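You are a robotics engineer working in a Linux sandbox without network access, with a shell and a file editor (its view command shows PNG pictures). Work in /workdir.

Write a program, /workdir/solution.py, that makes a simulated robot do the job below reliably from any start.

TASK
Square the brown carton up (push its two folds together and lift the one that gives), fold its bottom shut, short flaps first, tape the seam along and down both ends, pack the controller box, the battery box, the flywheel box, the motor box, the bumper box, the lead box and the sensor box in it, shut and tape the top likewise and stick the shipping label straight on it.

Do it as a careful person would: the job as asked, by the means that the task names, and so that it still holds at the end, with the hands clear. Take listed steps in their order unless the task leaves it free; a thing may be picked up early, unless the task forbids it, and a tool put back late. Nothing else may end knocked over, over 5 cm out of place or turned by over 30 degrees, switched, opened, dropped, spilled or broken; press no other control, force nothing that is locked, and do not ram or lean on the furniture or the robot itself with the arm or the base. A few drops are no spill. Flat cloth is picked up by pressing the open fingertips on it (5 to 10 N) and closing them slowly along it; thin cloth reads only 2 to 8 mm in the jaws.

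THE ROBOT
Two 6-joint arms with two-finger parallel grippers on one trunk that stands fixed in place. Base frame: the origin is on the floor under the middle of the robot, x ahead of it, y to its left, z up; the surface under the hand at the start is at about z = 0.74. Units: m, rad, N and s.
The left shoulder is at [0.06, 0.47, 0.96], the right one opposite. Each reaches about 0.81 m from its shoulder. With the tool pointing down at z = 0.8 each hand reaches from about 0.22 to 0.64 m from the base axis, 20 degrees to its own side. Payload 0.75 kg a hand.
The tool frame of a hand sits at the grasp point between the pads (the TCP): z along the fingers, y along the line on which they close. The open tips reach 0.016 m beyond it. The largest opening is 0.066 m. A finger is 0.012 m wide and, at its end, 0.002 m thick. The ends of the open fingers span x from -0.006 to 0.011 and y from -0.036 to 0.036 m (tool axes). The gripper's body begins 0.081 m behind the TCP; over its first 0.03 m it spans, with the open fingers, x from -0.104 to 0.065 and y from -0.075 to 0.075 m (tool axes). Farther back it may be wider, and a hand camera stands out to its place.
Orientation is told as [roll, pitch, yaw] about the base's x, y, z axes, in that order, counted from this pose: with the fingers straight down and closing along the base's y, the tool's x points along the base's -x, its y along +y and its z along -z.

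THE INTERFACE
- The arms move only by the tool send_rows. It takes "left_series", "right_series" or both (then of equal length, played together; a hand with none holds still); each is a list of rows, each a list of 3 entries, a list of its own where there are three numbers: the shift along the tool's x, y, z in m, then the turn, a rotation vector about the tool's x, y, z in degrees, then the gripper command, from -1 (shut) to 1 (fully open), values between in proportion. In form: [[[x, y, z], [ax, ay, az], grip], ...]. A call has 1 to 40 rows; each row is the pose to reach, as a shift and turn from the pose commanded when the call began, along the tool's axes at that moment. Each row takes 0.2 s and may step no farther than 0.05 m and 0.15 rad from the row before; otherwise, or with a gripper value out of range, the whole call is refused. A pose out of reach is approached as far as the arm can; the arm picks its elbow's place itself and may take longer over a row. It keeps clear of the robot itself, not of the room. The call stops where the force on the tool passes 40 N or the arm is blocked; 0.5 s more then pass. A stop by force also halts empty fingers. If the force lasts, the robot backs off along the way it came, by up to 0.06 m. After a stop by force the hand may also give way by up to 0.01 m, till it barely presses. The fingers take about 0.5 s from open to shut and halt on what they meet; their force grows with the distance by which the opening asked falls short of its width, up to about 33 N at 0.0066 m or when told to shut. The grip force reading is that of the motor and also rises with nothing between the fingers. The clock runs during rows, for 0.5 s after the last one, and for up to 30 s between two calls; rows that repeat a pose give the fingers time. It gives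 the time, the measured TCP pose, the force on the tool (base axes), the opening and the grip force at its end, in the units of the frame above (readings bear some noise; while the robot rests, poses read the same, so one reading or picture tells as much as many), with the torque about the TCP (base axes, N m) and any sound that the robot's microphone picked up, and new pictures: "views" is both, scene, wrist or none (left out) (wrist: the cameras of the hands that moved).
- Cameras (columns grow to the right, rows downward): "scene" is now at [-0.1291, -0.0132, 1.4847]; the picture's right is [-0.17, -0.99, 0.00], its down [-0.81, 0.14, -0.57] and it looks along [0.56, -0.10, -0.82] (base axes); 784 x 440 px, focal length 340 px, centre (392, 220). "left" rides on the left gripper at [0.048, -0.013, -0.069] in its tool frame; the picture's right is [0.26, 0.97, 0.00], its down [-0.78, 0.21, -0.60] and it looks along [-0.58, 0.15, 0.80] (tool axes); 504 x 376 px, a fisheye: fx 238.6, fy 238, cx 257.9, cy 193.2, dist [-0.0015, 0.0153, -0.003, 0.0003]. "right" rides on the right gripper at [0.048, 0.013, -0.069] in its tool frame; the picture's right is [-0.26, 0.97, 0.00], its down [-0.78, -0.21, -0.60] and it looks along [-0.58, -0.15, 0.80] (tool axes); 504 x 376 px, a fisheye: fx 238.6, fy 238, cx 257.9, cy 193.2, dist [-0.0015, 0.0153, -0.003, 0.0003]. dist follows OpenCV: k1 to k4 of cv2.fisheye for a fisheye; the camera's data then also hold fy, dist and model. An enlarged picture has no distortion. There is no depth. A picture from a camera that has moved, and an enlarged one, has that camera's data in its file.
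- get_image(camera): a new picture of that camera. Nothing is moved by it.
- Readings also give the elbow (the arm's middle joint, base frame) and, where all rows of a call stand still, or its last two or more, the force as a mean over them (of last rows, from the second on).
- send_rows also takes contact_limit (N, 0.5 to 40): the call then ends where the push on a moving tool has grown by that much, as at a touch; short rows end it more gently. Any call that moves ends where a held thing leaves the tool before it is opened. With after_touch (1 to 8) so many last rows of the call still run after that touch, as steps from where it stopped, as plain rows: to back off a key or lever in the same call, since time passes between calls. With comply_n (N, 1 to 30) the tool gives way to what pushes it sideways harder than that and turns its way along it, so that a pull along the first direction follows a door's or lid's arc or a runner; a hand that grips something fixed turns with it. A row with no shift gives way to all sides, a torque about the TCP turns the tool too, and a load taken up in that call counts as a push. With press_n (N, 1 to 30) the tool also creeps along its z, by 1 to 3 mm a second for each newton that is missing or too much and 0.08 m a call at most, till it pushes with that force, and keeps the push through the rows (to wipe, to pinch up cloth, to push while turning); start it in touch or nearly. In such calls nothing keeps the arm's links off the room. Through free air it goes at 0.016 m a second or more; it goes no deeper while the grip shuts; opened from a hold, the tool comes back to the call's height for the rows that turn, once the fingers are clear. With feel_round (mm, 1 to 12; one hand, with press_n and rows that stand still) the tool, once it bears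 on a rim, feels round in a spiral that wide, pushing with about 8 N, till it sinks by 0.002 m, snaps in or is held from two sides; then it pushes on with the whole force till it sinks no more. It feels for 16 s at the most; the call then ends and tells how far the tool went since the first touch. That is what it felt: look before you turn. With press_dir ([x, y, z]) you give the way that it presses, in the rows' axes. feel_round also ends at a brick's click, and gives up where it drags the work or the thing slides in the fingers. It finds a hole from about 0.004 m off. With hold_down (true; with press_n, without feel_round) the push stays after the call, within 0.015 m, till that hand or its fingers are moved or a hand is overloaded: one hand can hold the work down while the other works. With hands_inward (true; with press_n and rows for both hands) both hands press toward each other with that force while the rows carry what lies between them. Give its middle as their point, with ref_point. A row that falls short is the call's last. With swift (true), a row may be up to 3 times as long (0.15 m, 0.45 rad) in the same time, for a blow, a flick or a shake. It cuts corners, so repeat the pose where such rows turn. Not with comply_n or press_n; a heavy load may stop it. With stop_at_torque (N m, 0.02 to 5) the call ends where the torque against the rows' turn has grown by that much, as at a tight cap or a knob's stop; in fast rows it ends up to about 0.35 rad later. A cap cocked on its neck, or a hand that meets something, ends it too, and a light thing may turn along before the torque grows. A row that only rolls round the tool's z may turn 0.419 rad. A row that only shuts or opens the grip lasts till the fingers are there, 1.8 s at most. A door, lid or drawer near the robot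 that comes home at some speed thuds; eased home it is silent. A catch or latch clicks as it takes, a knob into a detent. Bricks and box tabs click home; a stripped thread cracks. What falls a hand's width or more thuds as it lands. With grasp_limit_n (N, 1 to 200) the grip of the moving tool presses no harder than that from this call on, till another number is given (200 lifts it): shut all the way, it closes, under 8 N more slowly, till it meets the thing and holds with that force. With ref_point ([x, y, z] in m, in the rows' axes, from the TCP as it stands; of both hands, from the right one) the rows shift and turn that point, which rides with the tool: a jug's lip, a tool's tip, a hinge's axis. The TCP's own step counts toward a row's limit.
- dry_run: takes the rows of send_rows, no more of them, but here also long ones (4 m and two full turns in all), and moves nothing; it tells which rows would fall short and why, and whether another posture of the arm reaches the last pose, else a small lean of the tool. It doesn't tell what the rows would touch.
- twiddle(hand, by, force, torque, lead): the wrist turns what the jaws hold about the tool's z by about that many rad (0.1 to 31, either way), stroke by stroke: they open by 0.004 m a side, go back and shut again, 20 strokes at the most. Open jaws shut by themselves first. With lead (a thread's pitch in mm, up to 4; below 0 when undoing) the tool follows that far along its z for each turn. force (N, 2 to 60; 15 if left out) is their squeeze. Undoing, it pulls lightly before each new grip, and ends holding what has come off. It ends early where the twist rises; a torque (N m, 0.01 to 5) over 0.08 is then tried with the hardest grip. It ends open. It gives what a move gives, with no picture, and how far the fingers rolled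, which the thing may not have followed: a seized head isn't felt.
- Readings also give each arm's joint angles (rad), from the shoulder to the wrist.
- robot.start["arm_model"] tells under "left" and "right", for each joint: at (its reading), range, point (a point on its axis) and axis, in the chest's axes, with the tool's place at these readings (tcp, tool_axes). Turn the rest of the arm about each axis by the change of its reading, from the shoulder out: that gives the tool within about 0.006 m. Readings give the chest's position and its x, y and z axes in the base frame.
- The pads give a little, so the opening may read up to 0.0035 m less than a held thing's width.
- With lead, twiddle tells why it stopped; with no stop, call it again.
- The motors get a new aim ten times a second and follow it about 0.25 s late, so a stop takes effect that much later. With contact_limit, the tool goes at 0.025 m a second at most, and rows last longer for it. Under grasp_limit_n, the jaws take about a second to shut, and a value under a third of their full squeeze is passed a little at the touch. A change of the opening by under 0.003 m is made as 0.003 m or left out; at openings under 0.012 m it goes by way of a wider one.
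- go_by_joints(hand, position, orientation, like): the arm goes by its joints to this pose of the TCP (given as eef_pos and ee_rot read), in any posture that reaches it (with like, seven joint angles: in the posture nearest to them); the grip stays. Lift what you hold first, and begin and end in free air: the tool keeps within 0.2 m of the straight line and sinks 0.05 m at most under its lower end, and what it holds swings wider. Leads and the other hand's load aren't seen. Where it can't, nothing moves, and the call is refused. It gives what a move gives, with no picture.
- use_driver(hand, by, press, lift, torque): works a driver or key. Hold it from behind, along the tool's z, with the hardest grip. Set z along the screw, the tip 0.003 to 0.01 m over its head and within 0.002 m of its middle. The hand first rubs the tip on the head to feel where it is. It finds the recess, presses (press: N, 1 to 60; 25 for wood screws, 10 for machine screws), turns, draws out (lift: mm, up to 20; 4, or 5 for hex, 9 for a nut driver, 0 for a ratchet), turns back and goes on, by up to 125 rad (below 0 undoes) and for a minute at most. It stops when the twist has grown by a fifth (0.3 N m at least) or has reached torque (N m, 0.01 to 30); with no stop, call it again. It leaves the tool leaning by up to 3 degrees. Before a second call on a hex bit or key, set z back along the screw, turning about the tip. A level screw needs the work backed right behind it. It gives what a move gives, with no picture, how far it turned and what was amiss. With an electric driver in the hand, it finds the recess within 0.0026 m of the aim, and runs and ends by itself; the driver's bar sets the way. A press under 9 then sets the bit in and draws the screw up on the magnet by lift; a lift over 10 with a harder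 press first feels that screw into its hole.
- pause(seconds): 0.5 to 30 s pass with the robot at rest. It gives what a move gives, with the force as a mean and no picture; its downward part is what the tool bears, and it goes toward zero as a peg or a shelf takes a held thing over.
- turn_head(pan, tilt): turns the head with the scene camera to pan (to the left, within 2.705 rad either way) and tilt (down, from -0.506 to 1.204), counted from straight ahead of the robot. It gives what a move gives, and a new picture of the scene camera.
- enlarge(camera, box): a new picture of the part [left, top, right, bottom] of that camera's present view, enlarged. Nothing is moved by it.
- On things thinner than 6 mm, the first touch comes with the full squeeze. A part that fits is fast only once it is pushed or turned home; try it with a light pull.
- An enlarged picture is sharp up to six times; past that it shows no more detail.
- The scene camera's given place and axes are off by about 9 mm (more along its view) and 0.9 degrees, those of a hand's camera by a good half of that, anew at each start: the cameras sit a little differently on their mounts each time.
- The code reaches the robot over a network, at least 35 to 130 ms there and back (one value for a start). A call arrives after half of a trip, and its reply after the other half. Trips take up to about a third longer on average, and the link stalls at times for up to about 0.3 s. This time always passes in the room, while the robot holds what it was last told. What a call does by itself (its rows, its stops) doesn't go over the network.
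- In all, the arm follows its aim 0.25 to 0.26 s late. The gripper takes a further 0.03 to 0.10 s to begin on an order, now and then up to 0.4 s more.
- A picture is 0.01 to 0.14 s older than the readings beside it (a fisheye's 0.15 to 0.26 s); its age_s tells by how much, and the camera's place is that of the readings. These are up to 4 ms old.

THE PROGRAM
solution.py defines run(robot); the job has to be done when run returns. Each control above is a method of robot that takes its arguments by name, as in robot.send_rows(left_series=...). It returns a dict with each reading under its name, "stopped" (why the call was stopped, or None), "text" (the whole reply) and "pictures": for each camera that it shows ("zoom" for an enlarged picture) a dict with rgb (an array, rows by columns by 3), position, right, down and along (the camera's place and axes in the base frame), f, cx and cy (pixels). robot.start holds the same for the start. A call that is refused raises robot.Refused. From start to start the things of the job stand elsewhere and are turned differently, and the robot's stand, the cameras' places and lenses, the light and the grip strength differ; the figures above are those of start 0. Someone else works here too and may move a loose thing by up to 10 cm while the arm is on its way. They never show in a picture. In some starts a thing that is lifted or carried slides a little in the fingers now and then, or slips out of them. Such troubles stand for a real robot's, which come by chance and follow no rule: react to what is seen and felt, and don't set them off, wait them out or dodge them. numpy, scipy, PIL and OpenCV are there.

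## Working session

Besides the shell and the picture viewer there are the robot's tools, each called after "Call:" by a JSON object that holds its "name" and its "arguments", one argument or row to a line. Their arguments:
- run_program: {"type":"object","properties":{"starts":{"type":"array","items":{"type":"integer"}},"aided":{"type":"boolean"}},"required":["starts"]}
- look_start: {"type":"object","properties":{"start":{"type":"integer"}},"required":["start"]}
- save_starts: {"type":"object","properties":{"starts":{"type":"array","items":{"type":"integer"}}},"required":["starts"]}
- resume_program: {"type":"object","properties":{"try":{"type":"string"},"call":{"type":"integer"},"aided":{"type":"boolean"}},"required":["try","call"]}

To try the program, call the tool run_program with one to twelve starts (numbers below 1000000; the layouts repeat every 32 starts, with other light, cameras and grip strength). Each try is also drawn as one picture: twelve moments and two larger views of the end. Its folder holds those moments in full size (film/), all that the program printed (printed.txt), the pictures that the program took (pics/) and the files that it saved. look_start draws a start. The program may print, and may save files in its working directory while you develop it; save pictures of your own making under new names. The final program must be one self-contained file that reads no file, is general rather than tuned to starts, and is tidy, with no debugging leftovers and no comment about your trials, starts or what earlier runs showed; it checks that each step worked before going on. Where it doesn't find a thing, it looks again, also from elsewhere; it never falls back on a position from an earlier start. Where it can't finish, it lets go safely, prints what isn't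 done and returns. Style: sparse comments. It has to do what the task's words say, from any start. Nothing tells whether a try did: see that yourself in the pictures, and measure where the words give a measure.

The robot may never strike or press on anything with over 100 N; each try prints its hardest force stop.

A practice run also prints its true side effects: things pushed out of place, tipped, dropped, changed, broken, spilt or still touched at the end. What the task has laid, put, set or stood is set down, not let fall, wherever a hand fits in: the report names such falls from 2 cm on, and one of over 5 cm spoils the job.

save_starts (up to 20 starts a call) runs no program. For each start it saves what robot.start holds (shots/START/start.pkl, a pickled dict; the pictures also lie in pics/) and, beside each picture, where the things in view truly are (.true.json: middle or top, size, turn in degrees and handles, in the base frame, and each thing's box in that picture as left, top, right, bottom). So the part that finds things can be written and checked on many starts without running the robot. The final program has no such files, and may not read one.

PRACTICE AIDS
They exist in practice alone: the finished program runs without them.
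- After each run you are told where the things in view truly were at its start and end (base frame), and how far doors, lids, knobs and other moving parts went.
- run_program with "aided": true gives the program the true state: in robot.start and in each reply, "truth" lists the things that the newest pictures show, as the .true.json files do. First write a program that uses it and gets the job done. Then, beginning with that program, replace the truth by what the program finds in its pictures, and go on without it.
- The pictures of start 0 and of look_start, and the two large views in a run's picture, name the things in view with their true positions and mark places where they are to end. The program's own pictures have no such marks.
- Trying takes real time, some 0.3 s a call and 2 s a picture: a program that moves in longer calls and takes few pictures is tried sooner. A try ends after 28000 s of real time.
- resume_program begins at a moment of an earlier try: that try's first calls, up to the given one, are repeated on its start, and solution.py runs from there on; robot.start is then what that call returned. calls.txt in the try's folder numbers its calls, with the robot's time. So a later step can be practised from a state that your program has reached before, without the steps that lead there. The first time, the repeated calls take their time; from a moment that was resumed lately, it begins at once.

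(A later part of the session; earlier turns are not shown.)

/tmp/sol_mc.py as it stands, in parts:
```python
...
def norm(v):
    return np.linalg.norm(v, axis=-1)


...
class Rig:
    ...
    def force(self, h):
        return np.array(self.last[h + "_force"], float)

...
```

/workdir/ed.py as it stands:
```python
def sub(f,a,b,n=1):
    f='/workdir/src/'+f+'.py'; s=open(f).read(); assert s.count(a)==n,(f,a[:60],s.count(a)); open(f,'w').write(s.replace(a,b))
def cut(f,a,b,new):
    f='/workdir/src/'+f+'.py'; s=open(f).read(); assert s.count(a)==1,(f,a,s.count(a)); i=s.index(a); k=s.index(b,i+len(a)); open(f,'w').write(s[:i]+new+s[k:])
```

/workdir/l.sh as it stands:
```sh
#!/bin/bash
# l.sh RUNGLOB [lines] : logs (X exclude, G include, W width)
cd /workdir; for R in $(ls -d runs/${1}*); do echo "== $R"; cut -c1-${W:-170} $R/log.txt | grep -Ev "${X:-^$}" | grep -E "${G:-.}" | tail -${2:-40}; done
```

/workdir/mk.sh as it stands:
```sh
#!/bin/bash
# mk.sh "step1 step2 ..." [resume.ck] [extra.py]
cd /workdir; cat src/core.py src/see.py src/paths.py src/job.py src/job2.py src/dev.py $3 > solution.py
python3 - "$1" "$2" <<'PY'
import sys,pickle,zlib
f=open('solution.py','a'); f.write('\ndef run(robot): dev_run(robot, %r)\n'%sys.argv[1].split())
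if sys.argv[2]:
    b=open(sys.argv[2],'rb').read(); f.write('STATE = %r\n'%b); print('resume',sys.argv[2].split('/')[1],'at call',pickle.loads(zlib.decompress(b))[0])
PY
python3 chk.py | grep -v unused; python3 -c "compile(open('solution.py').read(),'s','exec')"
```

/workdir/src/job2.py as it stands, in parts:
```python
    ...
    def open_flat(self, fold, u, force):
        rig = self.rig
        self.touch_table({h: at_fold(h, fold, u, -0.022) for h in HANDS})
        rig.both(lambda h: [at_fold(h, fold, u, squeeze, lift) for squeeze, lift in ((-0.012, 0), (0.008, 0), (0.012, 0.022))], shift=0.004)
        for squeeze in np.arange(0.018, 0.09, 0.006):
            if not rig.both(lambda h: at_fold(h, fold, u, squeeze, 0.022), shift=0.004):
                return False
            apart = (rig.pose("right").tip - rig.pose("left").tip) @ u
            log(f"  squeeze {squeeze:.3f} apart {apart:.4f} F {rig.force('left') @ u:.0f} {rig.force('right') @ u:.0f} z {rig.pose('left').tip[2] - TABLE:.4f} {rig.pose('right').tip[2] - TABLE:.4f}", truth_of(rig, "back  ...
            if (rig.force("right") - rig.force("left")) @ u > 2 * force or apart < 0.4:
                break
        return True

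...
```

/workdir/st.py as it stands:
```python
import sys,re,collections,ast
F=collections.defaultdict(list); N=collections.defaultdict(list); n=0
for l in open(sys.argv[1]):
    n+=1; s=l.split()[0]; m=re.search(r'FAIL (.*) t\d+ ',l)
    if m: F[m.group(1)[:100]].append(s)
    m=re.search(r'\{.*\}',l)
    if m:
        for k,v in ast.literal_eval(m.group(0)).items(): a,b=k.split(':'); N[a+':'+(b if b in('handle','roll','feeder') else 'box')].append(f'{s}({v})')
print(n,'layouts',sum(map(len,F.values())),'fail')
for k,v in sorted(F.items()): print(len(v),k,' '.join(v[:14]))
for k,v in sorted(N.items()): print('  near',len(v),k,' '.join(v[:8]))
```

Call:
{"name": "run_program", "arguments": {
  "starts": [73,82,78,83,94,127,53,54,55,56],
  "aided": true
}}

```text
start 73: the program ran to its end; ended at 1949 s after 941 calls; force stops 0; side effects: none; picture: runs/136_start73/film.png
truly, at the start (base frame, m): brown carton middle [0.319, 0.164, 0.742], turned -85.0 degrees; controller box middle [0.518, 0.5, 0.752], turned 121.0 degrees; brown carton inside top [0.274, 0.159, 0.828], turned -85.0 degrees; battery box middle [0.389, 0.356, 0.756], turned 129.0 degrees; flywheel box middle [0.526, 0.343, 0.75], turned -22.0 degrees; motor box middle [0.411, 0.508, 0.759], turned -99.0 degrees; bumper box middle [0.552, 0.252, 0.754], turned 54.0 degrees; lead box middle [0.531, 0.135, 0.753], turned -45.0 degrees; sensor box middle [0.287, 0.433, 0.751], turned 73.0 degrees; shipping label middle [0.706, -0.189, 0.815], turned -83.0 degrees; brown carton back bottom flap middle [0.241, -0.014, 0.752], turned to 0.0 degrees (shut 90.0, open 0.0); brown carton back wall middle [0.335, -0.005, 0.752], turned to 178.0 degrees (shut 90.0, open 0.0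); brown carton front bottom flap middle [0.225, 0.155, 0.742], turned to 0.0 degrees (shut 90.0, open 0.0); brown carton back top flap middle [0.428, 0.003, 0.752], turned to 0.0 degrees (shut 90.0, open 0.0); brown carton left bottom flap middle [0.226, 0.19, 0.749], turned to 0.0 degrees (shut 90.0, open 0.0); brown carton left wall middle [0.315, 0.199, 0.749], turned to 2.0 degrees (shut 90.0, open 0.0)
truly, at the end (base frame, m): brown carton middle [0.446, 0.008, 0.792], turned -62.0 degrees; controller box middle [0.332, 0.031, 0.759], turned 120.0 degrees; brown carton inside top [0.37, -0.033, 0.748], turned -62.0 degrees; battery box middle [0.332, 0.029, 0.787], turned 119.0 degrees; flywheel box middle [0.37, -0.038, 0.753], turned 119.0 degrees; motor box middle [0.367, -0.035, 0.782], turned 30.0 degrees; bumper box middle [0.402, -0.098, 0.761], turned -60.0 degrees; lead box middle [0.401, -0.101, 0.788], turned -63.0 degrees; sensor box middle [0.367, -0.035, 0.812], turned -151.0 degrees; shipping label middle [0.405, -0.011, 0.845], turned 28.0 degrees; red tape gun middle [0.458, -0.33, 0.769], turned -13.0 degrees
truly, parts that move: brown carton back bottom flap turns from 90 (shut) to 0 (open) degrees: 0 at the start, -0.9 to 90.4 on the way, 90 at the end; brown carton back wall turns from 90 (shut) to 0 (open) degrees: 178 at the start, 45 to 178 on the way, 88.2 at the end; brown carton front bottom flap turns from 90 (shut) to 0 (open) degrees: 0 at the start, 0 to 90.4 on the way, 90 at the end; brown carton back top flap turns from 90 (shut) to 0 (open) degrees: 0 at the start, -1.5 to 90.3 on the way, 89.9 at the end; brown carton left bottom flap turns from 90 (shut) to 0 (open) degrees: 0 at the start, -0.8 to 153.7 on the way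, 89.7 at the end; brown carton left wall turns from 90 (shut) to 0 (open) degrees: 2 at the start, 2 to 95.2 on the way, 91.9 at the end; brown carton left top flap turns from 90 (shut) to 0 (open) degrees: 0 at the start, -0.8 to 102.3 on the way, 89.9 at the end; brown carton front top flap turns from 90 (shut) to 0 (open) degrees: 0 at the start, -0.8 to 90.3 on the way, 90.2 at the end

start 82: the program ran to its end; ended at 1928 s after 957 calls; force stops 0; side effects: none; picture: runs/136_start82/film.png
truly, at the start (base frame, m): brown carton middle [0.43, 0.044, 0.742], turned -94.0 degrees; controller box middle [0.581, 0.421, 0.752], turned -50.0 degrees; brown carton inside top [0.385, 0.047, 0.828], turned -94.0 degrees; battery box middle [0.39, 0.246, 0.756], turned 25.0 degrees; flywheel box middle [0.384, 0.362, 0.75], turned -84.0 degrees; motor box middle [0.303, 0.332, 0.759], turned -162.0 degrees; bumper box middle [0.474, 0.473, 0.754], turned -105.0 degrees; lead box middle [0.644, 0.132, 0.753], turned -128.0 degrees; sensor box middle [0.52, 0.328, 0.751], turned -20.0 degrees; shipping label middle [0.709, -0.206, 0.815], turned -105.0 degrees; brown carton back bottom flap middle [0.326, -0.119, 0.752], turned to 0.0 degrees (shut 90.0, open 0.0); brown carton front bottom flap middle [0.336, 0.05, 0.742], turned to 0.0 degrees (shut 90.0, open 0.0); brown carton left bottom flap middle [0.342, 0.085, 0.749], turned to 0.0 degrees (shut 90.0, open 0.0); brown carton back wall middle [0.42, -0.125, 0.752], turned to 178.0 degrees (shut 90.0, open 0.0); brown carton left wall middle [0.432, 0.079, 0.749], turned to 2.0 degrees (shut 90.0, open 0.0); brown carton back top flap middle [0.513, -0.131, 0.752], turned to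 0.0 degrees (shut 90.0, open 0.0)
truly, at the end (base frame, m): brown carton middle [0.441, 0.009, 0.792], turned -62.0 degrees; controller box middle [0.326, 0.032, 0.759], turned 119.0 degrees; brown carton inside top [0.365, -0.032, 0.748], turned -62.0 degrees; battery box middle [0.329, 0.029, 0.787], turned -61.0 degrees; flywheel box middle [0.364, -0.035, 0.753], turned 29.0 degrees; motor box middle [0.367, -0.031, 0.782], turned -150.0 degrees; bumper box middle [0.398, -0.099, 0.761], turned -63.0 degrees; lead box middle [0.4, -0.103, 0.788], turned -61.0 degrees; sensor box middle [0.365, -0.035, 0.812], turned 28.0 degrees; shipping label middle [0.397, -0.008, 0.845], turned 29.0 degrees; red tape gun middle [0.45, -0.32, 0.769], turned -6.0 degrees
truly, parts that move: brown carton back bottom flap turns from 90 (shut) to 0 (open) degrees: 0 at the start, 0 to 90.4 on the way, 90 at the end; brown carton front bottom flap turns from 90 (shut) to 0 (open) degrees: 0 at the start, 0 to 90.4 on the way, 90 at the end; brown carton left bottom flap turns from 90 (shut) to 0 (open) degrees: 0 at the start, 0 to 153.8 on the way, 89.7 at the end; brown carton back wall turns from 90 (shut) to 0 (open) degrees: 178 at the start, 45 to 178 on the way, 88 at the end; brown carton left wall turns from 90 (shut) to 0 (open) degrees: 2 at the start, 2 to 93.9 on the way, 92 at the end; brown carton back top flap turns from 90 (shut) to 0 (open) degrees: 0 at the start, 0 to 90.3 on the way, 90 at the end; brown carton left top flap turns from 90 (shut) to 0 (open) degrees: 0 at the start, -0.7 to 108.3 on the way, 89.9 at the end; brown carton front top flap turns from 90 (shut) to 0 (open) degrees: 0 at the start, -0.7 to 90.3 on the way, 90.2 at the end

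start 78: the program ran to its end; ended at 1958 s after 971 calls; force stops 0; side effects: none; picture: runs/136_start78/film.png
truly, at the start (base frame, m): brown carton middle [0.344, -0.066, 0.742], turned -82.0 degrees; controller box middle [0.47, 0.224, 0.752], turned 98.0 degrees; brown carton inside top [0.3, -0.072, 0.828], turned -82.0 degrees; battery box middle [0.416, 0.322, 0.756], turned -162.0 degrees; flywheel box middle [0.523, 0.024, 0.75], turned 83.0 degrees; motor box middle [0.339, 0.158, 0.759], turned 9.0 degrees; bumper box middle [0.587, 0.307, 0.754], turned -113.0 degrees; lead box middle [0.552, 0.134, 0.753], turned -170.0 degrees; sensor box middle [0.289, 0.304, 0.751], turned -79.0 degrees; shipping label middle [0.734, -0.302, 0.815], turned -80.0 degrees; brown carton left wall middle [0.339, -0.031, 0.749], turned to 2.0 degrees (shut 90.0, open 0.0); brown carton back wall middle [0.367, -0.234, 0.752], turned to 178.0 degrees (shut 90.0, open 0.0); brown carton front bottom flap middle [0.251, -0.078, 0.742], turned to 0.0 degrees (shut 90.0, open 0.0); brown carton left bottom flap middle [0.25, -0.043, 0.749], turned to 0.0 degrees (shut 90.0, open 0.0); brown carton back bottom flap middle [0.274, -0.247, 0.752], turned to 0.0 degrees (shut 90.0, open 0.0); brown carton front top flap middle [0.437, -0.053, 0.742], turned to 0.0 degrees (shut 90.0, open 0.0)
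truly, at the end (base frame, m): brown carton middle [0.447, 0.007, 0.792], turned -64.0 degrees; controller box middle [0.337, 0.033, 0.759], turned 117.0 degrees; brown carton inside top [0.369, -0.031, 0.748], turned -64.0 degrees; battery box middle [0.337, 0.032, 0.787], turned -63.0 degrees; flywheel box middle [0.367, -0.031, 0.753], turned 26.0 degrees; motor box middle [0.369, -0.033, 0.782], turned 114.0 degrees; bumper box middle [0.401, -0.096, 0.761], turned 117.0 degrees; lead box middle [0.402, -0.098, 0.788], turned -64.0 degrees; sensor box middle [0.37, -0.034, 0.812], turned -153.0 degrees; shipping label middle [0.404, -0.01, 0.845], turned 25.0 degrees; red tape gun middle [0.439, -0.501, 0.769], turned 24.0 degrees
truly, parts that move: brown carton left wall turns from 90 (shut) to 0 (open) degrees: 2 at the start, 2 to 96.1 on the way, 91.6 at the end; brown carton back wall turns from 90 (shut) to 0 (open) degrees: 178 at the start, 45 to 178 on the way, 88.4 at the end; brown carton front bottom flap turns from 90 (shut) to 0 (open) degrees: 0 at the start, -1.1 to 90.4 on the way, 90 at the end; brown carton left bottom flap turns from 90 (shut) to 0 (open) degrees: 0 at the start, -0.4 to 151.3 on the way, 89.7 at the end; brown carton back bottom flap turns from 90 (shut) to 0 (open) degrees: 0 at the start, -1.5 to 90.4 on the way, 90 at the end; brown carton front top flap turns from 90 (shut) to 0 (open) degrees: 0 at the start, -0.6 to 90.3 on the way, 90.2 at the end; brown carton left top flap turns from 90 (shut) to 0 (open) degrees: 0 at the start, -0.1 to 107.9 on the way, 89.9 at the end; brown carton back top flap turns from 90 (shut) to 0 (open) degrees: 0 at the start, -1 to 90.3 on the way, 89.9 at the end

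start 83: the program ran to its end; ended at 1946 s after 1011 calls; force stops 0; side effects: none; picture: runs/136_start83/film.png
truly, at the start (base frame, m): brown carton middle [0.387, -0.07, 0.742], turned -86.0 degrees; controller box middle [0.351, 0.132, 0.752], turned 172.0 degrees; brown carton inside top [0.342, -0.073, 0.828], turned -86.0 degrees; battery box middle [0.527, 0.158, 0.756], turned 140.0 degrees; flywheel box middle [0.608, -0.109, 0.75], turned -21.0 degrees; motor box middle [0.377, 0.212, 0.759], turned 175.0 degrees; bumper box middle [0.551, 0.299, 0.754], turned -69.0 degrees; lead box middle [0.633, 0.152, 0.753], turned -56.0 degrees; sensor box middle [0.468, 0.353, 0.751], turned 34.0 degrees; shipping label middle [0.738, -0.342, 0.815], turned -100.0 degrees; brown carton left bottom flap middle [0.295, -0.041, 0.749], turned to 0.0 degrees (shut 90.0, open 0.0); brown carton front bottom flap middle [0.293, -0.076, 0.742], turned to 0.0 degrees (shut 90.0, open 0.0); brown carton left wall middle [0.385, -0.035, 0.749], turned to 2.0 degrees (shut 90.0, open 0.0); brown carton back bottom flap middle [0.304, -0.246, 0.752], turned to 0.0 degrees (shut 90.0, open 0.0); brown carton back wall middle [0.398, -0.24, 0.752], turned to 178.0 degrees (shut 90.0, open 0.0); brown carton left top flap middle [0.474, -0.029, 0.749], turned to 0.0 degrees (shut 90.0, open 0.0)
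truly, at the end (base frame, m): brown carton middle [0.442, 0.011, 0.792], turned -65.0 degrees; controller box middle [0.33, 0.043, 0.759], turned 116.0 degrees; brown carton inside top [0.364, -0.026, 0.748], turned -65.0 degrees; battery box middle [0.331, 0.041, 0.787], turned 116.0 degrees; flywheel box middle [0.365, -0.028, 0.753], turned -155.0 degrees; motor box middle [0.364, -0.026, 0.782], turned -63.0 degrees; bumper box middle [0.395, -0.094, 0.761], turned -64.0 degrees; lead box middle [0.396, -0.095, 0.788], turned 116.0 degrees; sensor box middle [0.366, -0.03, 0.812], turned -155.0 degrees; shipping label middle [0.402, -0.004, 0.845], turned 26.0 degrees; red tape gun middle [0.497, -0.472, 0.769], turned 28.0 degrees
truly, parts that move: brown carton left bottom flap turns from 90 (shut) to 0 (open) degrees: 0 at the start, 0 to 153.7 on the way, 89.7 at the end; brown carton front bottom flap turns from 90 (shut) to 0 (open) degrees: 0 at the start, -0.3 to 90.4 on the way, 90 at the end; brown carton left wall turns from 90 (shut) to 0 (open) degrees: 2 at the start, 2 to 95.1 on the way, 91.6 at the end; brown carton back bottom flap turns from 90 (shut) to 0 (open) degrees: 0 at the start, -0.5 to 90.4 on the way, 90 at the end; brown carton back wall turns from 90 (shut) to 0 (open) degrees: 178 at the start, 45 to 178 on the way, 88.4 at the end; brown carton left top flap turns from 90 (shut) to 0 (open) degrees: 0 at the start, -0.3 to 108.2 on the way, 89.9 at the end; brown carton right bottom flap turns from 90 (shut) to 0 (open) degrees: -0 at the start, -0.4 to 154.8 on the way, 89.7 at the end; brown carton front top flap turns from 90 (shut) to 0 (open) degrees: 0 at the start, -1.4 to 90.3 on the way, 90.2 at the end

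start 94: the program ran to its end; ended at 2030 s after 1044 calls; force stops 1, the hardest at 49 N; side effects: none; picture: runs/136_start94/film.png
truly, at the start (base frame, m): brown carton middle [0.378, -0.008, 0.742], turned -75.0 degrees; controller box middle [0.397, 0.246, 0.752], turned 104.0 degrees; brown carton inside top [0.335, -0.019, 0.828], turned -75.0 degrees; battery box middle [0.302, 0.368, 0.756], turned -69.0 degrees; flywheel box middle [0.518, 0.182, 0.75], turned 3.0 degrees; motor box middle [0.63, 0.084, 0.759], turned -172.0 degrees; bumper box middle [0.625, 0.194, 0.754], turned -87.0 degrees; lead box middle [0.596, -0.044, 0.753], turned 35.0 degrees; sensor box middle [0.517, 0.337, 0.751], turned 160.0 degrees; shipping label middle [0.67, -0.338, 0.815], turned -108.0 degrees; brown carton front bottom flap middle [0.288, -0.032, 0.742], turned to 0.0 degrees (shut 90.0, open 0.0); brown carton left bottom flap middle [0.282, 0.003, 0.749], turned to 0.0 degrees (shut 90.0, open 0.0); brown carton left wall middle [0.369, 0.026, 0.749], turned to 2.0 degrees (shut 90.0, open 0.0); brown carton back bottom flap middle [0.332, -0.196, 0.752], turned to 0.0 degrees (shut 90.0, open 0.0); brown carton back wall middle [0.422, -0.172, 0.752], turned to 178.0 degrees (shut 90.0, open 0.0); brown carton front top flap middle [0.469, 0.017, 0.742], turned to 0.0 degrees (shut 90.0, open 0.0)
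truly, at the end (base frame, m): brown carton middle [0.444, 0.01, 0.792], turned -62.0 degrees; controller box middle [0.333, 0.032, 0.759], turned -61.0 degrees; brown carton inside top [0.368, -0.032, 0.748], turned -62.0 degrees; battery box middle [0.333, 0.033, 0.787], turned 119.0 degrees; flywheel box middle [0.366, -0.032, 0.753], turned 119.0 degrees; motor box middle [0.368, -0.033, 0.782], turned -62.0 degrees; bumper box middle [0.401, -0.096, 0.761], turned -63.0 degrees; lead box middle [0.401, -0.099, 0.788], turned -62.0 degrees; sensor box middle [0.369, -0.035, 0.812], turned -152.0 degrees; shipping label middle [0.403, -0.008, 0.845], turned 29.0 degrees; red tape gun middle [0.407, -0.363, 0.769], turned 7.0 degrees
truly, parts that move: brown carton front bottom flap turns from 90 (shut) to 0 (open) degrees: 0 at the start, 0 to 90.4 on the way, 90 at the end; brown carton left bottom flap turns from 90 (shut) to 0 (open) degrees: 0 at the start, -0.6 to 153.9 on the way, 89.7 at the end; brown carton left wall turns from 90 (shut) to 0 (open) degrees: 2 at the start, 2 to 135 on the way, 91.7 at the end; brown carton back bottom flap turns from 90 (shut) to 0 (open) degrees: 0 at the start, -0.2 to 90.4 on the way, 90 at the end; brown carton back wall turns from 90 (shut) to 0 (open) degrees: 178 at the start, 45 to 178 on the way, 88.3 at the end; brown carton front top flap turns from 90 (shut) to 0 (open) degrees: 0 at the start, -0.2 to 90.3 on the way, 90.2 at the end; brown carton left top flap turns from 90 (shut) to 0 (open) degrees: 0 at the start, -0.1 to 103.2 on the way, 89.9 at the end; brown carton back top flap turns from 90 (shut) to 0 (open) degrees: 0 at the start, -0.1 to 90.3 on the way, 89.9 at the end

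start 127: the program ran to its end; ended at 2129 s after 1059 calls; force stops 0; side effects: none; picture: runs/136_start127/film.png
truly, at the start (base frame, m): brown carton middle [0.436, 0.087, 0.742], turned -87.0 degrees; controller box middle [0.411, 0.301, 0.752], turned -19.0 degrees; brown carton inside top [0.391, 0.084, 0.828], turned -87.0 degrees; battery box middle [0.343, 0.426, 0.756], turned -164.0 degrees; flywheel box middle [0.581, 0.361, 0.75], turned -9.0 degrees; motor box middle [0.315, 0.278, 0.759], turned 2.0 degrees; bumper box middle [0.619, 0.232, 0.754], turned 150.0 degrees; lead box middle [0.636, 0.078, 0.753], turned -40.0 degrees; sensor box middle [0.464, 0.411, 0.751], turned -108.0 degrees; shipping label middle [0.657, -0.202, 0.815], turned -76.0 degrees; brown carton back bottom flap middle [0.35, -0.088, 0.752], turned to 0.0 degrees (shut 90.0, open 0.0); brown carton back wall middle [0.444, -0.083, 0.752], turned to 178.0 degrees (shut 90.0, open 0.0); brown carton front bottom flap middle [0.342, 0.082, 0.742], turned to 0.0 degrees (shut 90.0, open 0.0); brown carton left bottom flap middle [0.344, 0.117, 0.749], turned to 0.0 degrees (shut 90.0, open 0.0); brown carton back top flap middle [0.538, -0.078, 0.752], turned to 0.0 degrees (shut 90.0, open 0.0); brown carton left wall middle [0.434, 0.122, 0.749], turned to 2.0 degrees (shut 90.0, open 0.0)
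truly, at the end (base frame, m): brown carton middle [0.453, 0.003, 0.792], turned -64.0 degrees; controller box middle [0.339, 0.033, 0.759], turned -62.0 degrees; brown carton inside top [0.375, -0.035, 0.748], turned -64.0 degrees; battery box middle [0.341, 0.027, 0.787], turned -63.0 degrees; flywheel box middle [0.374, -0.036, 0.753], turned 116.0 degrees; motor box middle [0.375, -0.038, 0.782], turned -154.0 degrees; lead box middle [0.408, -0.104, 0.788], turned -63.0 degrees; sensor box middle [0.375, -0.038, 0.812], turned 26.0 degrees; shipping label middle [0.407, -0.015, 0.845], turned 26.0 degrees; red tape gun middle [0.416, -0.297, 0.769], turned 1.0 degrees
truly, parts that move: brown carton back bottom flap turns from 90 (shut) to 0 (open) degrees: 0 at the start, -0.8 to 90.4 on the way, 90 at the end; brown carton back wall turns from 90 (shut) to 0 (open) degrees: 178 at the start, 45 to 178 on the way, 88 at the end; brown carton front bottom flap turns from 90 (shut) to 0 (open) degrees: 0 at the start, 0 to 90.4 on the way, 90 at the end; brown carton left bottom flap turns from 90 (shut) to 0 (open) degrees: 0 at the start, -2.3 to 153.3 on the way, 89.7 at the end; brown carton back top flap turns from 90 (shut) to 0 (open) degrees: 0 at the start, -1.2 to 90.3 on the way, 89.9 at the end; brown carton left wall turns from 90 (shut) to 0 (open) degrees: 2 at the start, 2 to 95.1 on the way, 92 at the end; brown carton right bottom flap turns from 90 (shut) to 0 (open) degrees: -0 at the start, -0.4 to 154 on the way, 89.7 at the end; brown carton left top flap turns from 90 (shut) to 0 (open) degrees: 0 at the start, -0.4 to 105.6 on the way, 89.9 at the end

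start 53: the program ran to its end; ended at 2206 s after 1142 calls; force stops 0; side effects: none; picture: runs/136_start53/film.png
truly, at the start (base frame, m): brown carton middle [0.395, -0.134, 0.742], turned -84.0 degrees; controller box middle [0.665, 0.241, 0.752], turned 156.0 degrees; brown carton inside top [0.35, -0.138, 0.828], turned -84.0 degrees; battery box middle [0.362, 0.234, 0.756], turned -113.0 degrees; flywheel box middle [0.604, -0.122, 0.75], turned -20.0 degrees; motor box middle [0.286, 0.107, 0.759], turned 107.0 degrees; bumper box middle [0.399, 0.078, 0.754], turned 85.0 degrees; lead box middle [0.592, 0.14, 0.753], turned -17.0 degrees; sensor box middle [0.595, -0.032, 0.751], turned 137.0 degrees; shipping label middle [0.712, -0.375, 0.815], turned -118.0 degrees; brown carton back wall middle [0.413, -0.303, 0.752], turned to 178.0 degrees (shut 90.0, open 0.0); brown carton back top flap middle [0.506, -0.293, 0.752], turned to 0.0 degrees (shut 90.0, open 0.0); brown carton back bottom flap middle [0.319, -0.313, 0.752], turned to 0.0 degrees (shut 90.0, open 0.0); brown carton front top flap middle [0.488, -0.124, 0.742], turned to 0.0 degrees (shut 90.0, open 0.0); brown carton left wall middle [0.391, -0.099, 0.749], turned to 2.0 degrees (shut 90.0, open 0.0); red tape gun middle [0.479, -0.488, 0.769], turned -6.0 degrees
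truly, at the end (base frame, m): brown carton middle [0.45, 0.008, 0.792], turned -65.0 degrees; controller box middle [0.344, 0.038, 0.759], turned -67.0 degrees; brown carton inside top [0.372, -0.03, 0.748], turned -65.0 degrees; battery box middle [0.345, 0.04, 0.787], turned -65.0 degrees; flywheel box middle [0.374, -0.031, 0.753], turned -154.0 degrees; motor box middle [0.372, -0.029, 0.782], turned 118.0 degrees; bumper box middle [0.404, -0.095, 0.761], turned 116.0 degrees; lead box middle [0.404, -0.096, 0.788], turned -65.0 degrees; sensor box middle [0.373, -0.03, 0.812], turned 25.0 degrees; shipping label middle [0.406, -0.009, 0.845], turned 25.0 degrees; red tape gun middle [0.479, -0.483, 0.769], turned -5.0 degrees
truly, parts that move: brown carton back wall turns from 90 (shut) to 0 (open) degrees: 178 at the start, 45 to 178 on the way, 88.2 at the end; brown carton back top flap turns from 90 (shut) to 0 (open) degrees: 0 at the start, -0.4 to 90.3 on the way, 89.9 at the end; brown carton back bottom flap turns from 90 (shut) to 0 (open) degrees: 0 at the start, -0.6 to 90.4 on the way, 90 at the end; brown carton front top flap turns from 90 (shut) to 0 (open) degrees: 0 at the start, -1 to 90.3 on the way, 90.2 at the end; brown carton left wall turns from 90 (shut) to 0 (open) degrees: 2 at the start, 2 to 95.1 on the way, 91.9 at the end; brown carton right bottom flap turns from 90 (shut) to 0 (open) degrees: -0 at the start, -0.6 to 154.7 on the way, 89.7 at the end; brown carton left bottom flap turns from 90 (shut) to 0 (open) degrees: 0 at the start, -0.8 to 152.4 on the way, 89.7 at the end; brown carton front bottom flap turns from 90 (shut) to 0 (open) degrees: 0 at the start, 0 to 90.4 on the way, 90 at the end

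start 54: the program ran to its end; ended at 1927 s after 982 calls; force stops 0; side effects: none; picture: runs/136_start54/film.png
truly, at the start (base frame, m): brown carton middle [0.423, -0.097, 0.742], turned -80.0 degrees; controller box middle [0.297, 0.32, 0.752], turned 102.0 degrees; brown carton inside top [0.379, -0.104, 0.828], turned -80.0 degrees; battery box middle [0.581, 0.065, 0.756], turned -154.0 degrees; flywheel box middle [0.383, 0.187, 0.75], turned -80.0 degrees; motor box middle [0.294, 0.232, 0.759], turned 176.0 degrees; bumper box middle [0.575, 0.171, 0.754], turned 161.0 degrees; lead box middle [0.561, 0.29, 0.753], turned 117.0 degrees; sensor box middle [0.482, 0.099, 0.751], turned -21.0 degrees; shipping label middle [0.728, -0.33, 0.815], turned -61.0 degrees; brown carton left bottom flap middle [0.329, -0.077, 0.749], turned to 0.0 degrees (shut 90.0, open 0.0); brown carton front bottom flap middle [0.331, -0.112, 0.742], turned to 0.0 degrees (shut 90.0, open 0.0); brown carton left wall middle [0.417, -0.062, 0.749], turned to 2.0 degrees (shut 90.0, open 0.0); brown carton back bottom flap middle [0.359, -0.28, 0.752], turned to 0.0 degrees (shut 90.0, open 0.0); brown carton left top flap middle [0.506, -0.047, 0.749], turned to 0.0 degrees (shut 90.0, open 0.0); brown carton back wall middle [0.452, -0.264, 0.752], turned to 178.0 degrees (shut 90.0, open 0.0)
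truly, at the end (base frame, m): brown carton middle [0.459, 0.007, 0.792], turned -64.0 degrees; controller box middle [0.346, 0.031, 0.759], turned -64.0 degrees; brown carton inside top [0.381, -0.031, 0.748], turned -64.0 degrees; battery box middle [0.341, 0.035, 0.787], turned -62.0 degrees; flywheel box middle [0.384, -0.034, 0.753], turned 27.0 degrees; motor box middle [0.38, -0.034, 0.782], turned -64.0 degrees; bumper box middle [0.413, -0.099, 0.761], turned 116.0 degrees; lead box middle [0.413, -0.098, 0.788], turned 117.0 degrees; sensor box middle [0.382, -0.034, 0.812], turned -155.0 degrees; shipping label middle [0.414, -0.011, 0.845], turned 26.0 degrees; red tape gun middle [0.419, -0.482, 0.769], turned -12.0 degrees
truly, parts that move: brown carton left bottom flap turns from 90 (shut) to 0 (open) degrees: 0 at the start, -1.8 to 153.2 on the way, 89.7 at the end; brown carton front bottom flap turns from 90 (shut) to 0 (open) degrees: 0 at the start, -0.1 to 90.4 on the way, 90 at the end; brown carton left wall turns from 90 (shut) to 0 (open) degrees: 2 at the start, 2 to 135 on the way, 92 at the end; brown carton back bottom flap turns from 90 (shut) to 0 (open) degrees: 0 at the start, -0.4 to 90.4 on the way, 90 at the end; brown carton left top flap turns from 90 (shut) to 0 (open) degrees: 0 at the start, -0.6 to 106.3 on the way, 89.9 at the end; brown carton back wall turns from 90 (shut) to 0 (open) degrees: 178 at the start, 45 to 178 on the way, 87.9 at the end; brown carton right bottom flap turns from 90 (shut) to 0 (open) degrees: -0 at the start, -0.4 to 154.6 on the way, 89.7 at the end; brown carton front top flap turns from 90 (shut) to 0 (open) degrees: 0 at the start, -0.2 to 90.3 on the way, 90.2 at the end

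start 55: the program ran to its end; ended at 2145 s after 1099 calls; force stops 0; side effects: none; picture: runs/136_start55/film.png
truly, at the start (base frame, m): controller box middle [0.385, 0.13, 0.752], turned 87.0 degrees; brown carton inside top [0.372, -0.105, 0.828], turned -90.0 degrees; battery box middle [0.44, 0.241, 0.756], turned -59.0 degrees; flywheel box middle [0.621, 0.062, 0.75], turned -53.0 degrees; motor box middle [0.353, 0.263, 0.759], turned 11.0 degrees; bumper box middle [0.548, 0.226, 0.754], turned -31.0 degrees; lead box middle [0.513, 0.047, 0.753], turned 5.0 degrees; sensor box middle [0.614, -0.055, 0.751], turned -48.0 degrees; shipping label middle [0.667, -0.39, 0.815], turned -90.0 degrees; brown carton front bottom flap middle [0.323, -0.105, 0.742], turned to 0.0 degrees (shut 90.0, open 0.0); brown carton left bottom flap middle [0.327, -0.07, 0.749], turned to 0.0 degrees (shut 90.0, open 0.0); brown carton back bottom flap middle [0.323, -0.275, 0.752], turned to 0.0 degrees (shut 90.0, open 0.0); brown carton left wall middle [0.417, -0.07, 0.749], turned to 2.0 degrees (shut 90.0, open 0.0); brown carton back wall middle [0.417, -0.275, 0.752], turned to 178.0 degrees (shut 90.0, open 0.0); brown carton left top flap middle [0.507, -0.07, 0.749], turned to 0.0 degrees (shut 90.0, open 0.0); brown carton front top flap middle [0.511, -0.105, 0.742], turned to 0.0 degrees (shut 90.0, open 0.0)
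truly, at the end (base frame, m): brown carton middle [0.446, 0.007, 0.792], turned -64.0 degrees; controller box middle [0.335, 0.038, 0.759], turned 116.0 degrees; brown carton inside top [0.368, -0.031, 0.748], turned -64.0 degrees; battery box middle [0.335, 0.036, 0.787], turned -63.0 degrees; flywheel box middle [0.367, -0.028, 0.753], turned 116.0 degrees; motor box middle [0.366, -0.032, 0.782], turned 117.0 degrees; lead box middle [0.399, -0.095, 0.788], turned -64.0 degrees; sensor box middle [0.37, -0.031, 0.812], turned 26.0 degrees; shipping label middle [0.405, -0.009, 0.845], turned 25.0 degrees; red tape gun middle [0.438, -0.505, 0.769], turned 6.0 degrees
truly, parts that move: brown carton front bottom flap turns from 90 (shut) to 0 (open) degrees: 0 at the start, -0.3 to 90.4 on the way, 90 at the end; brown carton left bottom flap turns from 90 (shut) to 0 (open) degrees: 0 at the start, -0.6 to 152.1 on the way, 89.7 at the end; brown carton back bottom flap turns from 90 (shut) to 0 (open) degrees: 0 at the start, -0.2 to 90.4 on the way, 90 at the end; brown carton left wall turns from 90 (shut) to 0 (open) degrees: 2 at the start, 2 to 135 on the way, 92 at the end; brown carton back wall turns from 90 (shut) to 0 (open) degrees: 178 at the start, 45 to 178 on the way, 88 at the end; brown carton left top flap turns from 90 (shut) to 0 (open) degrees: 0 at the start, -0.4 to 101.5 on the way, 89.9 at the end; brown carton front top flap turns from 90 (shut) to 0 (open) degrees: 0 at the start, -1.4 to 90.3 on the way, 90.2 at the end; brown carton right bottom flap turns from 90 (shut) to 0 (open) degrees: -0 at the start, -0 to 154.4 on the way, 89.7 at the end

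start 56: the program ran to its end; ended at 2466 s after 1232 calls; force stops 1, the hardest at 40 N; side effects: none; picture: runs/136_start56/film.png
truly, at the start (base frame, m): brown carton middle [0.467, 0.022, 0.742], turned -112.0 degrees; controller box middle [0.65, 0.165, 0.752], turned -78.0 degrees; brown carton inside top [0.426, 0.038, 0.828], turned -112.0 degrees; battery box middle [0.309, 0.258, 0.756], turned 151.0 degrees; flywheel box middle [0.597, 0.356, 0.75], turned -126.0 degrees; motor box middle [0.295, 0.152, 0.759], turned 20.0 degrees; bumper box middle [0.469, 0.361, 0.754], turned 4.0 degrees; lead box middle [0.602, -0.204, 0.753], turned -1.0 degrees; sensor box middle [0.569, 0.23, 0.751], turned -103.0 degrees; shipping label middle [0.721, -0.312, 0.815], turned -89.0 degrees; brown carton back bottom flap middle [0.317, -0.101, 0.752], turned to 0.0 degrees (shut 90.0, open 0.0); brown carton back wall middle [0.404, -0.136, 0.752], turned to 178.0 degrees (shut 90.0, open 0.0); brown carton front bottom flap middle [0.38, 0.057, 0.742], turned to 0.0 degrees (shut 90.0, open 0.0); brown carton left bottom flap middle [0.397, 0.088, 0.749], turned to 0.0 degrees (shut 90.0, open 0.0); brown carton left wall middle [0.481, 0.054, 0.749], turned to 2.0 degrees (shut 90.0, open 0.0); brown carton back top flap middle [0.491, -0.171, 0.752], turned to 0.0 degrees (shut 90.0, open 0.0)
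truly, at the end (base frame, m): brown carton middle [0.449, 0.01, 0.792], turned -64.0 degrees; controller box middle [0.337, 0.035, 0.759], turned 118.0 degrees; brown carton inside top [0.371, -0.029, 0.748], turned -64.0 degrees; battery box middle [0.334, 0.039, 0.787], turned -62.0 degrees; flywheel box middle [0.368, -0.029, 0.753], turned 30.0 degrees; motor box middle [0.369, -0.032, 0.782], turned 119.0 degrees; bumper box middle [0.401, -0.097, 0.761], turned 116.0 degrees; lead box middle [0.403, -0.098, 0.788], turned 118.0 degrees; sensor box middle [0.37, -0.032, 0.812], turned 29.0 degrees; shipping label middle [0.403, -0.008, 0.845], turned 26.0 degrees; red tape gun middle [0.477, -0.434, 0.769], turned -13.0 degrees
truly, parts that move: brown carton back bottom flap turns from 90 (shut) to 0 (open) degrees: 0 at the start, 0 to 90.4 on the way, 90 at the end; brown carton back wall turns from 90 (shut) to 0 (open) degrees: 178 at the start, 45 to 178 on the way, 88.4 at the end; brown carton front bottom flap turns from 90 (shut) to 0 (open) degrees: 0 at the start, -0.2 to 90.4 on the way, 90 at the end; brown carton left bottom flap turns from 90 (shut) to 0 (open) degrees: 0 at the start, -0.2 to 152.3 on the way, 89.7 at the end; brown carton left wall turns from 90 (shut) to 0 (open) degrees: 2 at the start, 2 to 135 on the way, 91.6 at the end; brown carton back top flap turns from 90 (shut) to 0 (open) degrees: 0 at the start, -0.9 to 90.3 on the way, 90 at the end; brown carton left top flap turns from 90 (shut) to 0 (open) degrees: 0 at the start, 0 to 106.8 on the way, 89.9 at the end; brown carton front top flap turns from 90 (shut) to 0 (open) degrees: 0 at the start, -1.1 to 90.3 on the way, 90.2 at the end
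```

```bash
cd /workdir; W=150 G='FAIL|STOP|thud|fallen|gives False|REFUSED|out of reach|roll_tape' ./l.sh '136_*' 8 | grep -v "^DONE"; grep -h "bumper.* put" runs/136_start127/log.txt runs/136_start55/log.txt; grep -B7 -A6 "STOP.*force" runs/136_start94/log.txt | cut -c1-150; grep -B5 -A5 "STOP.*force" runs/136_start56/log.txt | cut -c1-150;  python3 st.py /tmp/x.txt | cut -c1-250 | tail -12
```

```text
== runs/136_start127
   #562 go_by_joints REFUSED it found no way there; nothing moved
   #961 go_by_joints REFUSED it found no way there; nothing moved
   #1027 send_rows STOP stopped in row 5 (right hand): the held thing left the tool; the commanded pose is now the measured one
   #1027 send_rows: heard: thud
   fallen [(0.28, (180, 4)), (0.56, (0, 0)), (0.58, (0, 0))]
fallen gun [ 0.346 -0.363] 9 (0, 0, 0.029) [([0.432, -0.339, 0.769], 8.0, 0)]
== runs/136_start53
   #182 go_by_joints REFUSED it found no way there; nothing moved
== runs/136_start54
   #115 go_by_joints REFUSED it found no way there; nothing moved
   #532 go_by_joints REFUSED it found no way there; nothing moved
== runs/136_start55
   #594 send_rows STOP stopped in row 5 (left hand): the held thing left the tool; the commanded pose is now the measured one
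   #688 send_rows STOP stopped in row 11 (left hand): the held thing left the tool; the commanded pose is now the measured one
   #688 send_rows: heard: thud
   #832 send_rows STOP stopped in row 12 (right hand): the held thing left the tool; the commanded pose is now the measured one
   fallen [(0.38, (270, 20)), (0.39, (270, 20)), (0.59, (0, 0))]
fallen gun [ 0.418 -0.617] 42 (0, 0, 0.029) [([0.431, -0.496, 0.899], 7.0, 15)]
   #1039 go_by_joints REFUSED it found no way there; nothing moved
== runs/136_start56
   #257 send_rows STOP stopped in row 1 (left hand): the force on the tool passed its limit at 40 N (the readings are from after the stop); the
gives False 0.0 177.9
   #702 go_by_joints REFUSED it found no way there; nothing moved
   #1175 go_by_joints REFUSED it found no way there; nothing moved
== runs/136_start73
   #873 go_by_joints REFUSED it found no way there; nothing moved
== runs/136_start78
   #898 go_by_joints REFUSED it found no way there; nothing moved
== runs/136_start82
   #97 go_by_joints REFUSED it found no way there; nothing moved
== runs/136_start83
   #137 go_by_joints REFUSED it found no way there; nothing moved
== runs/136_start94
   #155 go_by_joints REFUSED it found no way there; nothing moved
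   #575 send_rows STOP stopped in row 5 (left hand): the force on the tool passed its limit at 49 N (the readings are from after the stop); the
   #975 go_by_joints REFUSED it found no way there; nothing moved
   see bumper put [-1.  4. -1.] yaw -0 share 0.01
   see bumper put [ 3.  2. -1.] yaw 0 share 0.00
   carton [ 0.371 -0.002] 121 (0, 0, 0, 0) share 0.84 err [ 7. -2.] 0 tilt None bb90 bw88 fb90 lb90 lw92 rb90 rw92
   swing 0 0.0 0.55
   held shift [ 2. -1. -4.] tilt 0
   lowered -8 [ 1.  2. -6.]
   see controller put [ 3. -1. -1.] yaw -1 share -0.00
pack battery (0, 26, 0, 0.024)
   see battery near [ 2. -1.  0.] yaw 1 share 1.00
   #575 send_rows STOP stopped in row 5 (left hand): the force on the tool passed its limit at 49 N (the readings are from after the stop); the
   grasp battery left (0, 26, 0, 0.024) finger-truth y -45 box [-41. -44.   0.] lag [0. 0. 0.] w 24.0
pack battery (0, 26, 0, 0.024)
   see battery near [ 3. -1.  0.] yaw 0 share 1.00
   grasp battery left (0, 26, 0, 0.024) finger-truth y 2 box [3. 0. 0.] lag [-0.  1. -1.] w -0.7
   carton [ 0.374 -0.001] 122 (0, 0, 0, 0) share 0.82 err [ 7. -1.] 1 tilt None bb90 bw88 fb90 lb90 lw92 rb90 rw92
   swing 0 0.0 0.56
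  squeeze 0.018 apart 0.4226 F -17 12 z 0.0051 0.0241 178.0
  squeeze 0.024 apart 0.4228 F -21 16 z 0.0055 0.0245 178.0
  squeeze 0.030 apart 0.4230 F -23 20 z 0.0063 0.0224 177.6
  squeeze 0.036 apart 0.4225 F -26 20 z 0.0052 0.0217 171.7
  squeeze 0.042 apart 0.4220 F -30 24 z 0.0056 0.0221 171.7
   #257 send_rows STOP stopped in row 1 (left hand): the force on the tool passed its limit at 40 N (the readings are from after the stop); the
gives False 0.0 177.9
   tube [ 0.408 -0.028] -93 shear 2 share 0.99 err [ 3. -3.] 0 2.0 2.0
agree 1.65 {'left': (np.float64(0.09),), 'right': (np.float64(0.09),)}
   tube [ 0.408 -0.028] -93 shear 2 share 1.00 err [ 3. -3.] 0 2.0 2.0
touch left 0.5 [ 0.001 -0.001 -0.006] [-11.4  10.7  16.5]
160 layouts 0 fail
  near 1 tape_bottom:feeder 37(-4)
  near 1 tape_top:feeder 37(-4)
```

```bash
cd /workdir && python3 - <<'EOF'
from ed import *
sub('job2','@ u > 2 * force or apart < 0.4:','@ u > 2 * force or norm(rig.force("left")) > force + 9 or apart < 0.4:')
sub('job2','''F {rig.force('left') @ u:.0f} {rig.force('right') @ u:.0f} z''','''F {rig.force('left') @ u:.0f}/{norm(rig.force('left')):.0f} {rig.force('right') @ u:.0f} z''')
EOF
./mk.sh "$(cat ALL)"; cp -r src old/src_137
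```

```text
undefined self top
```

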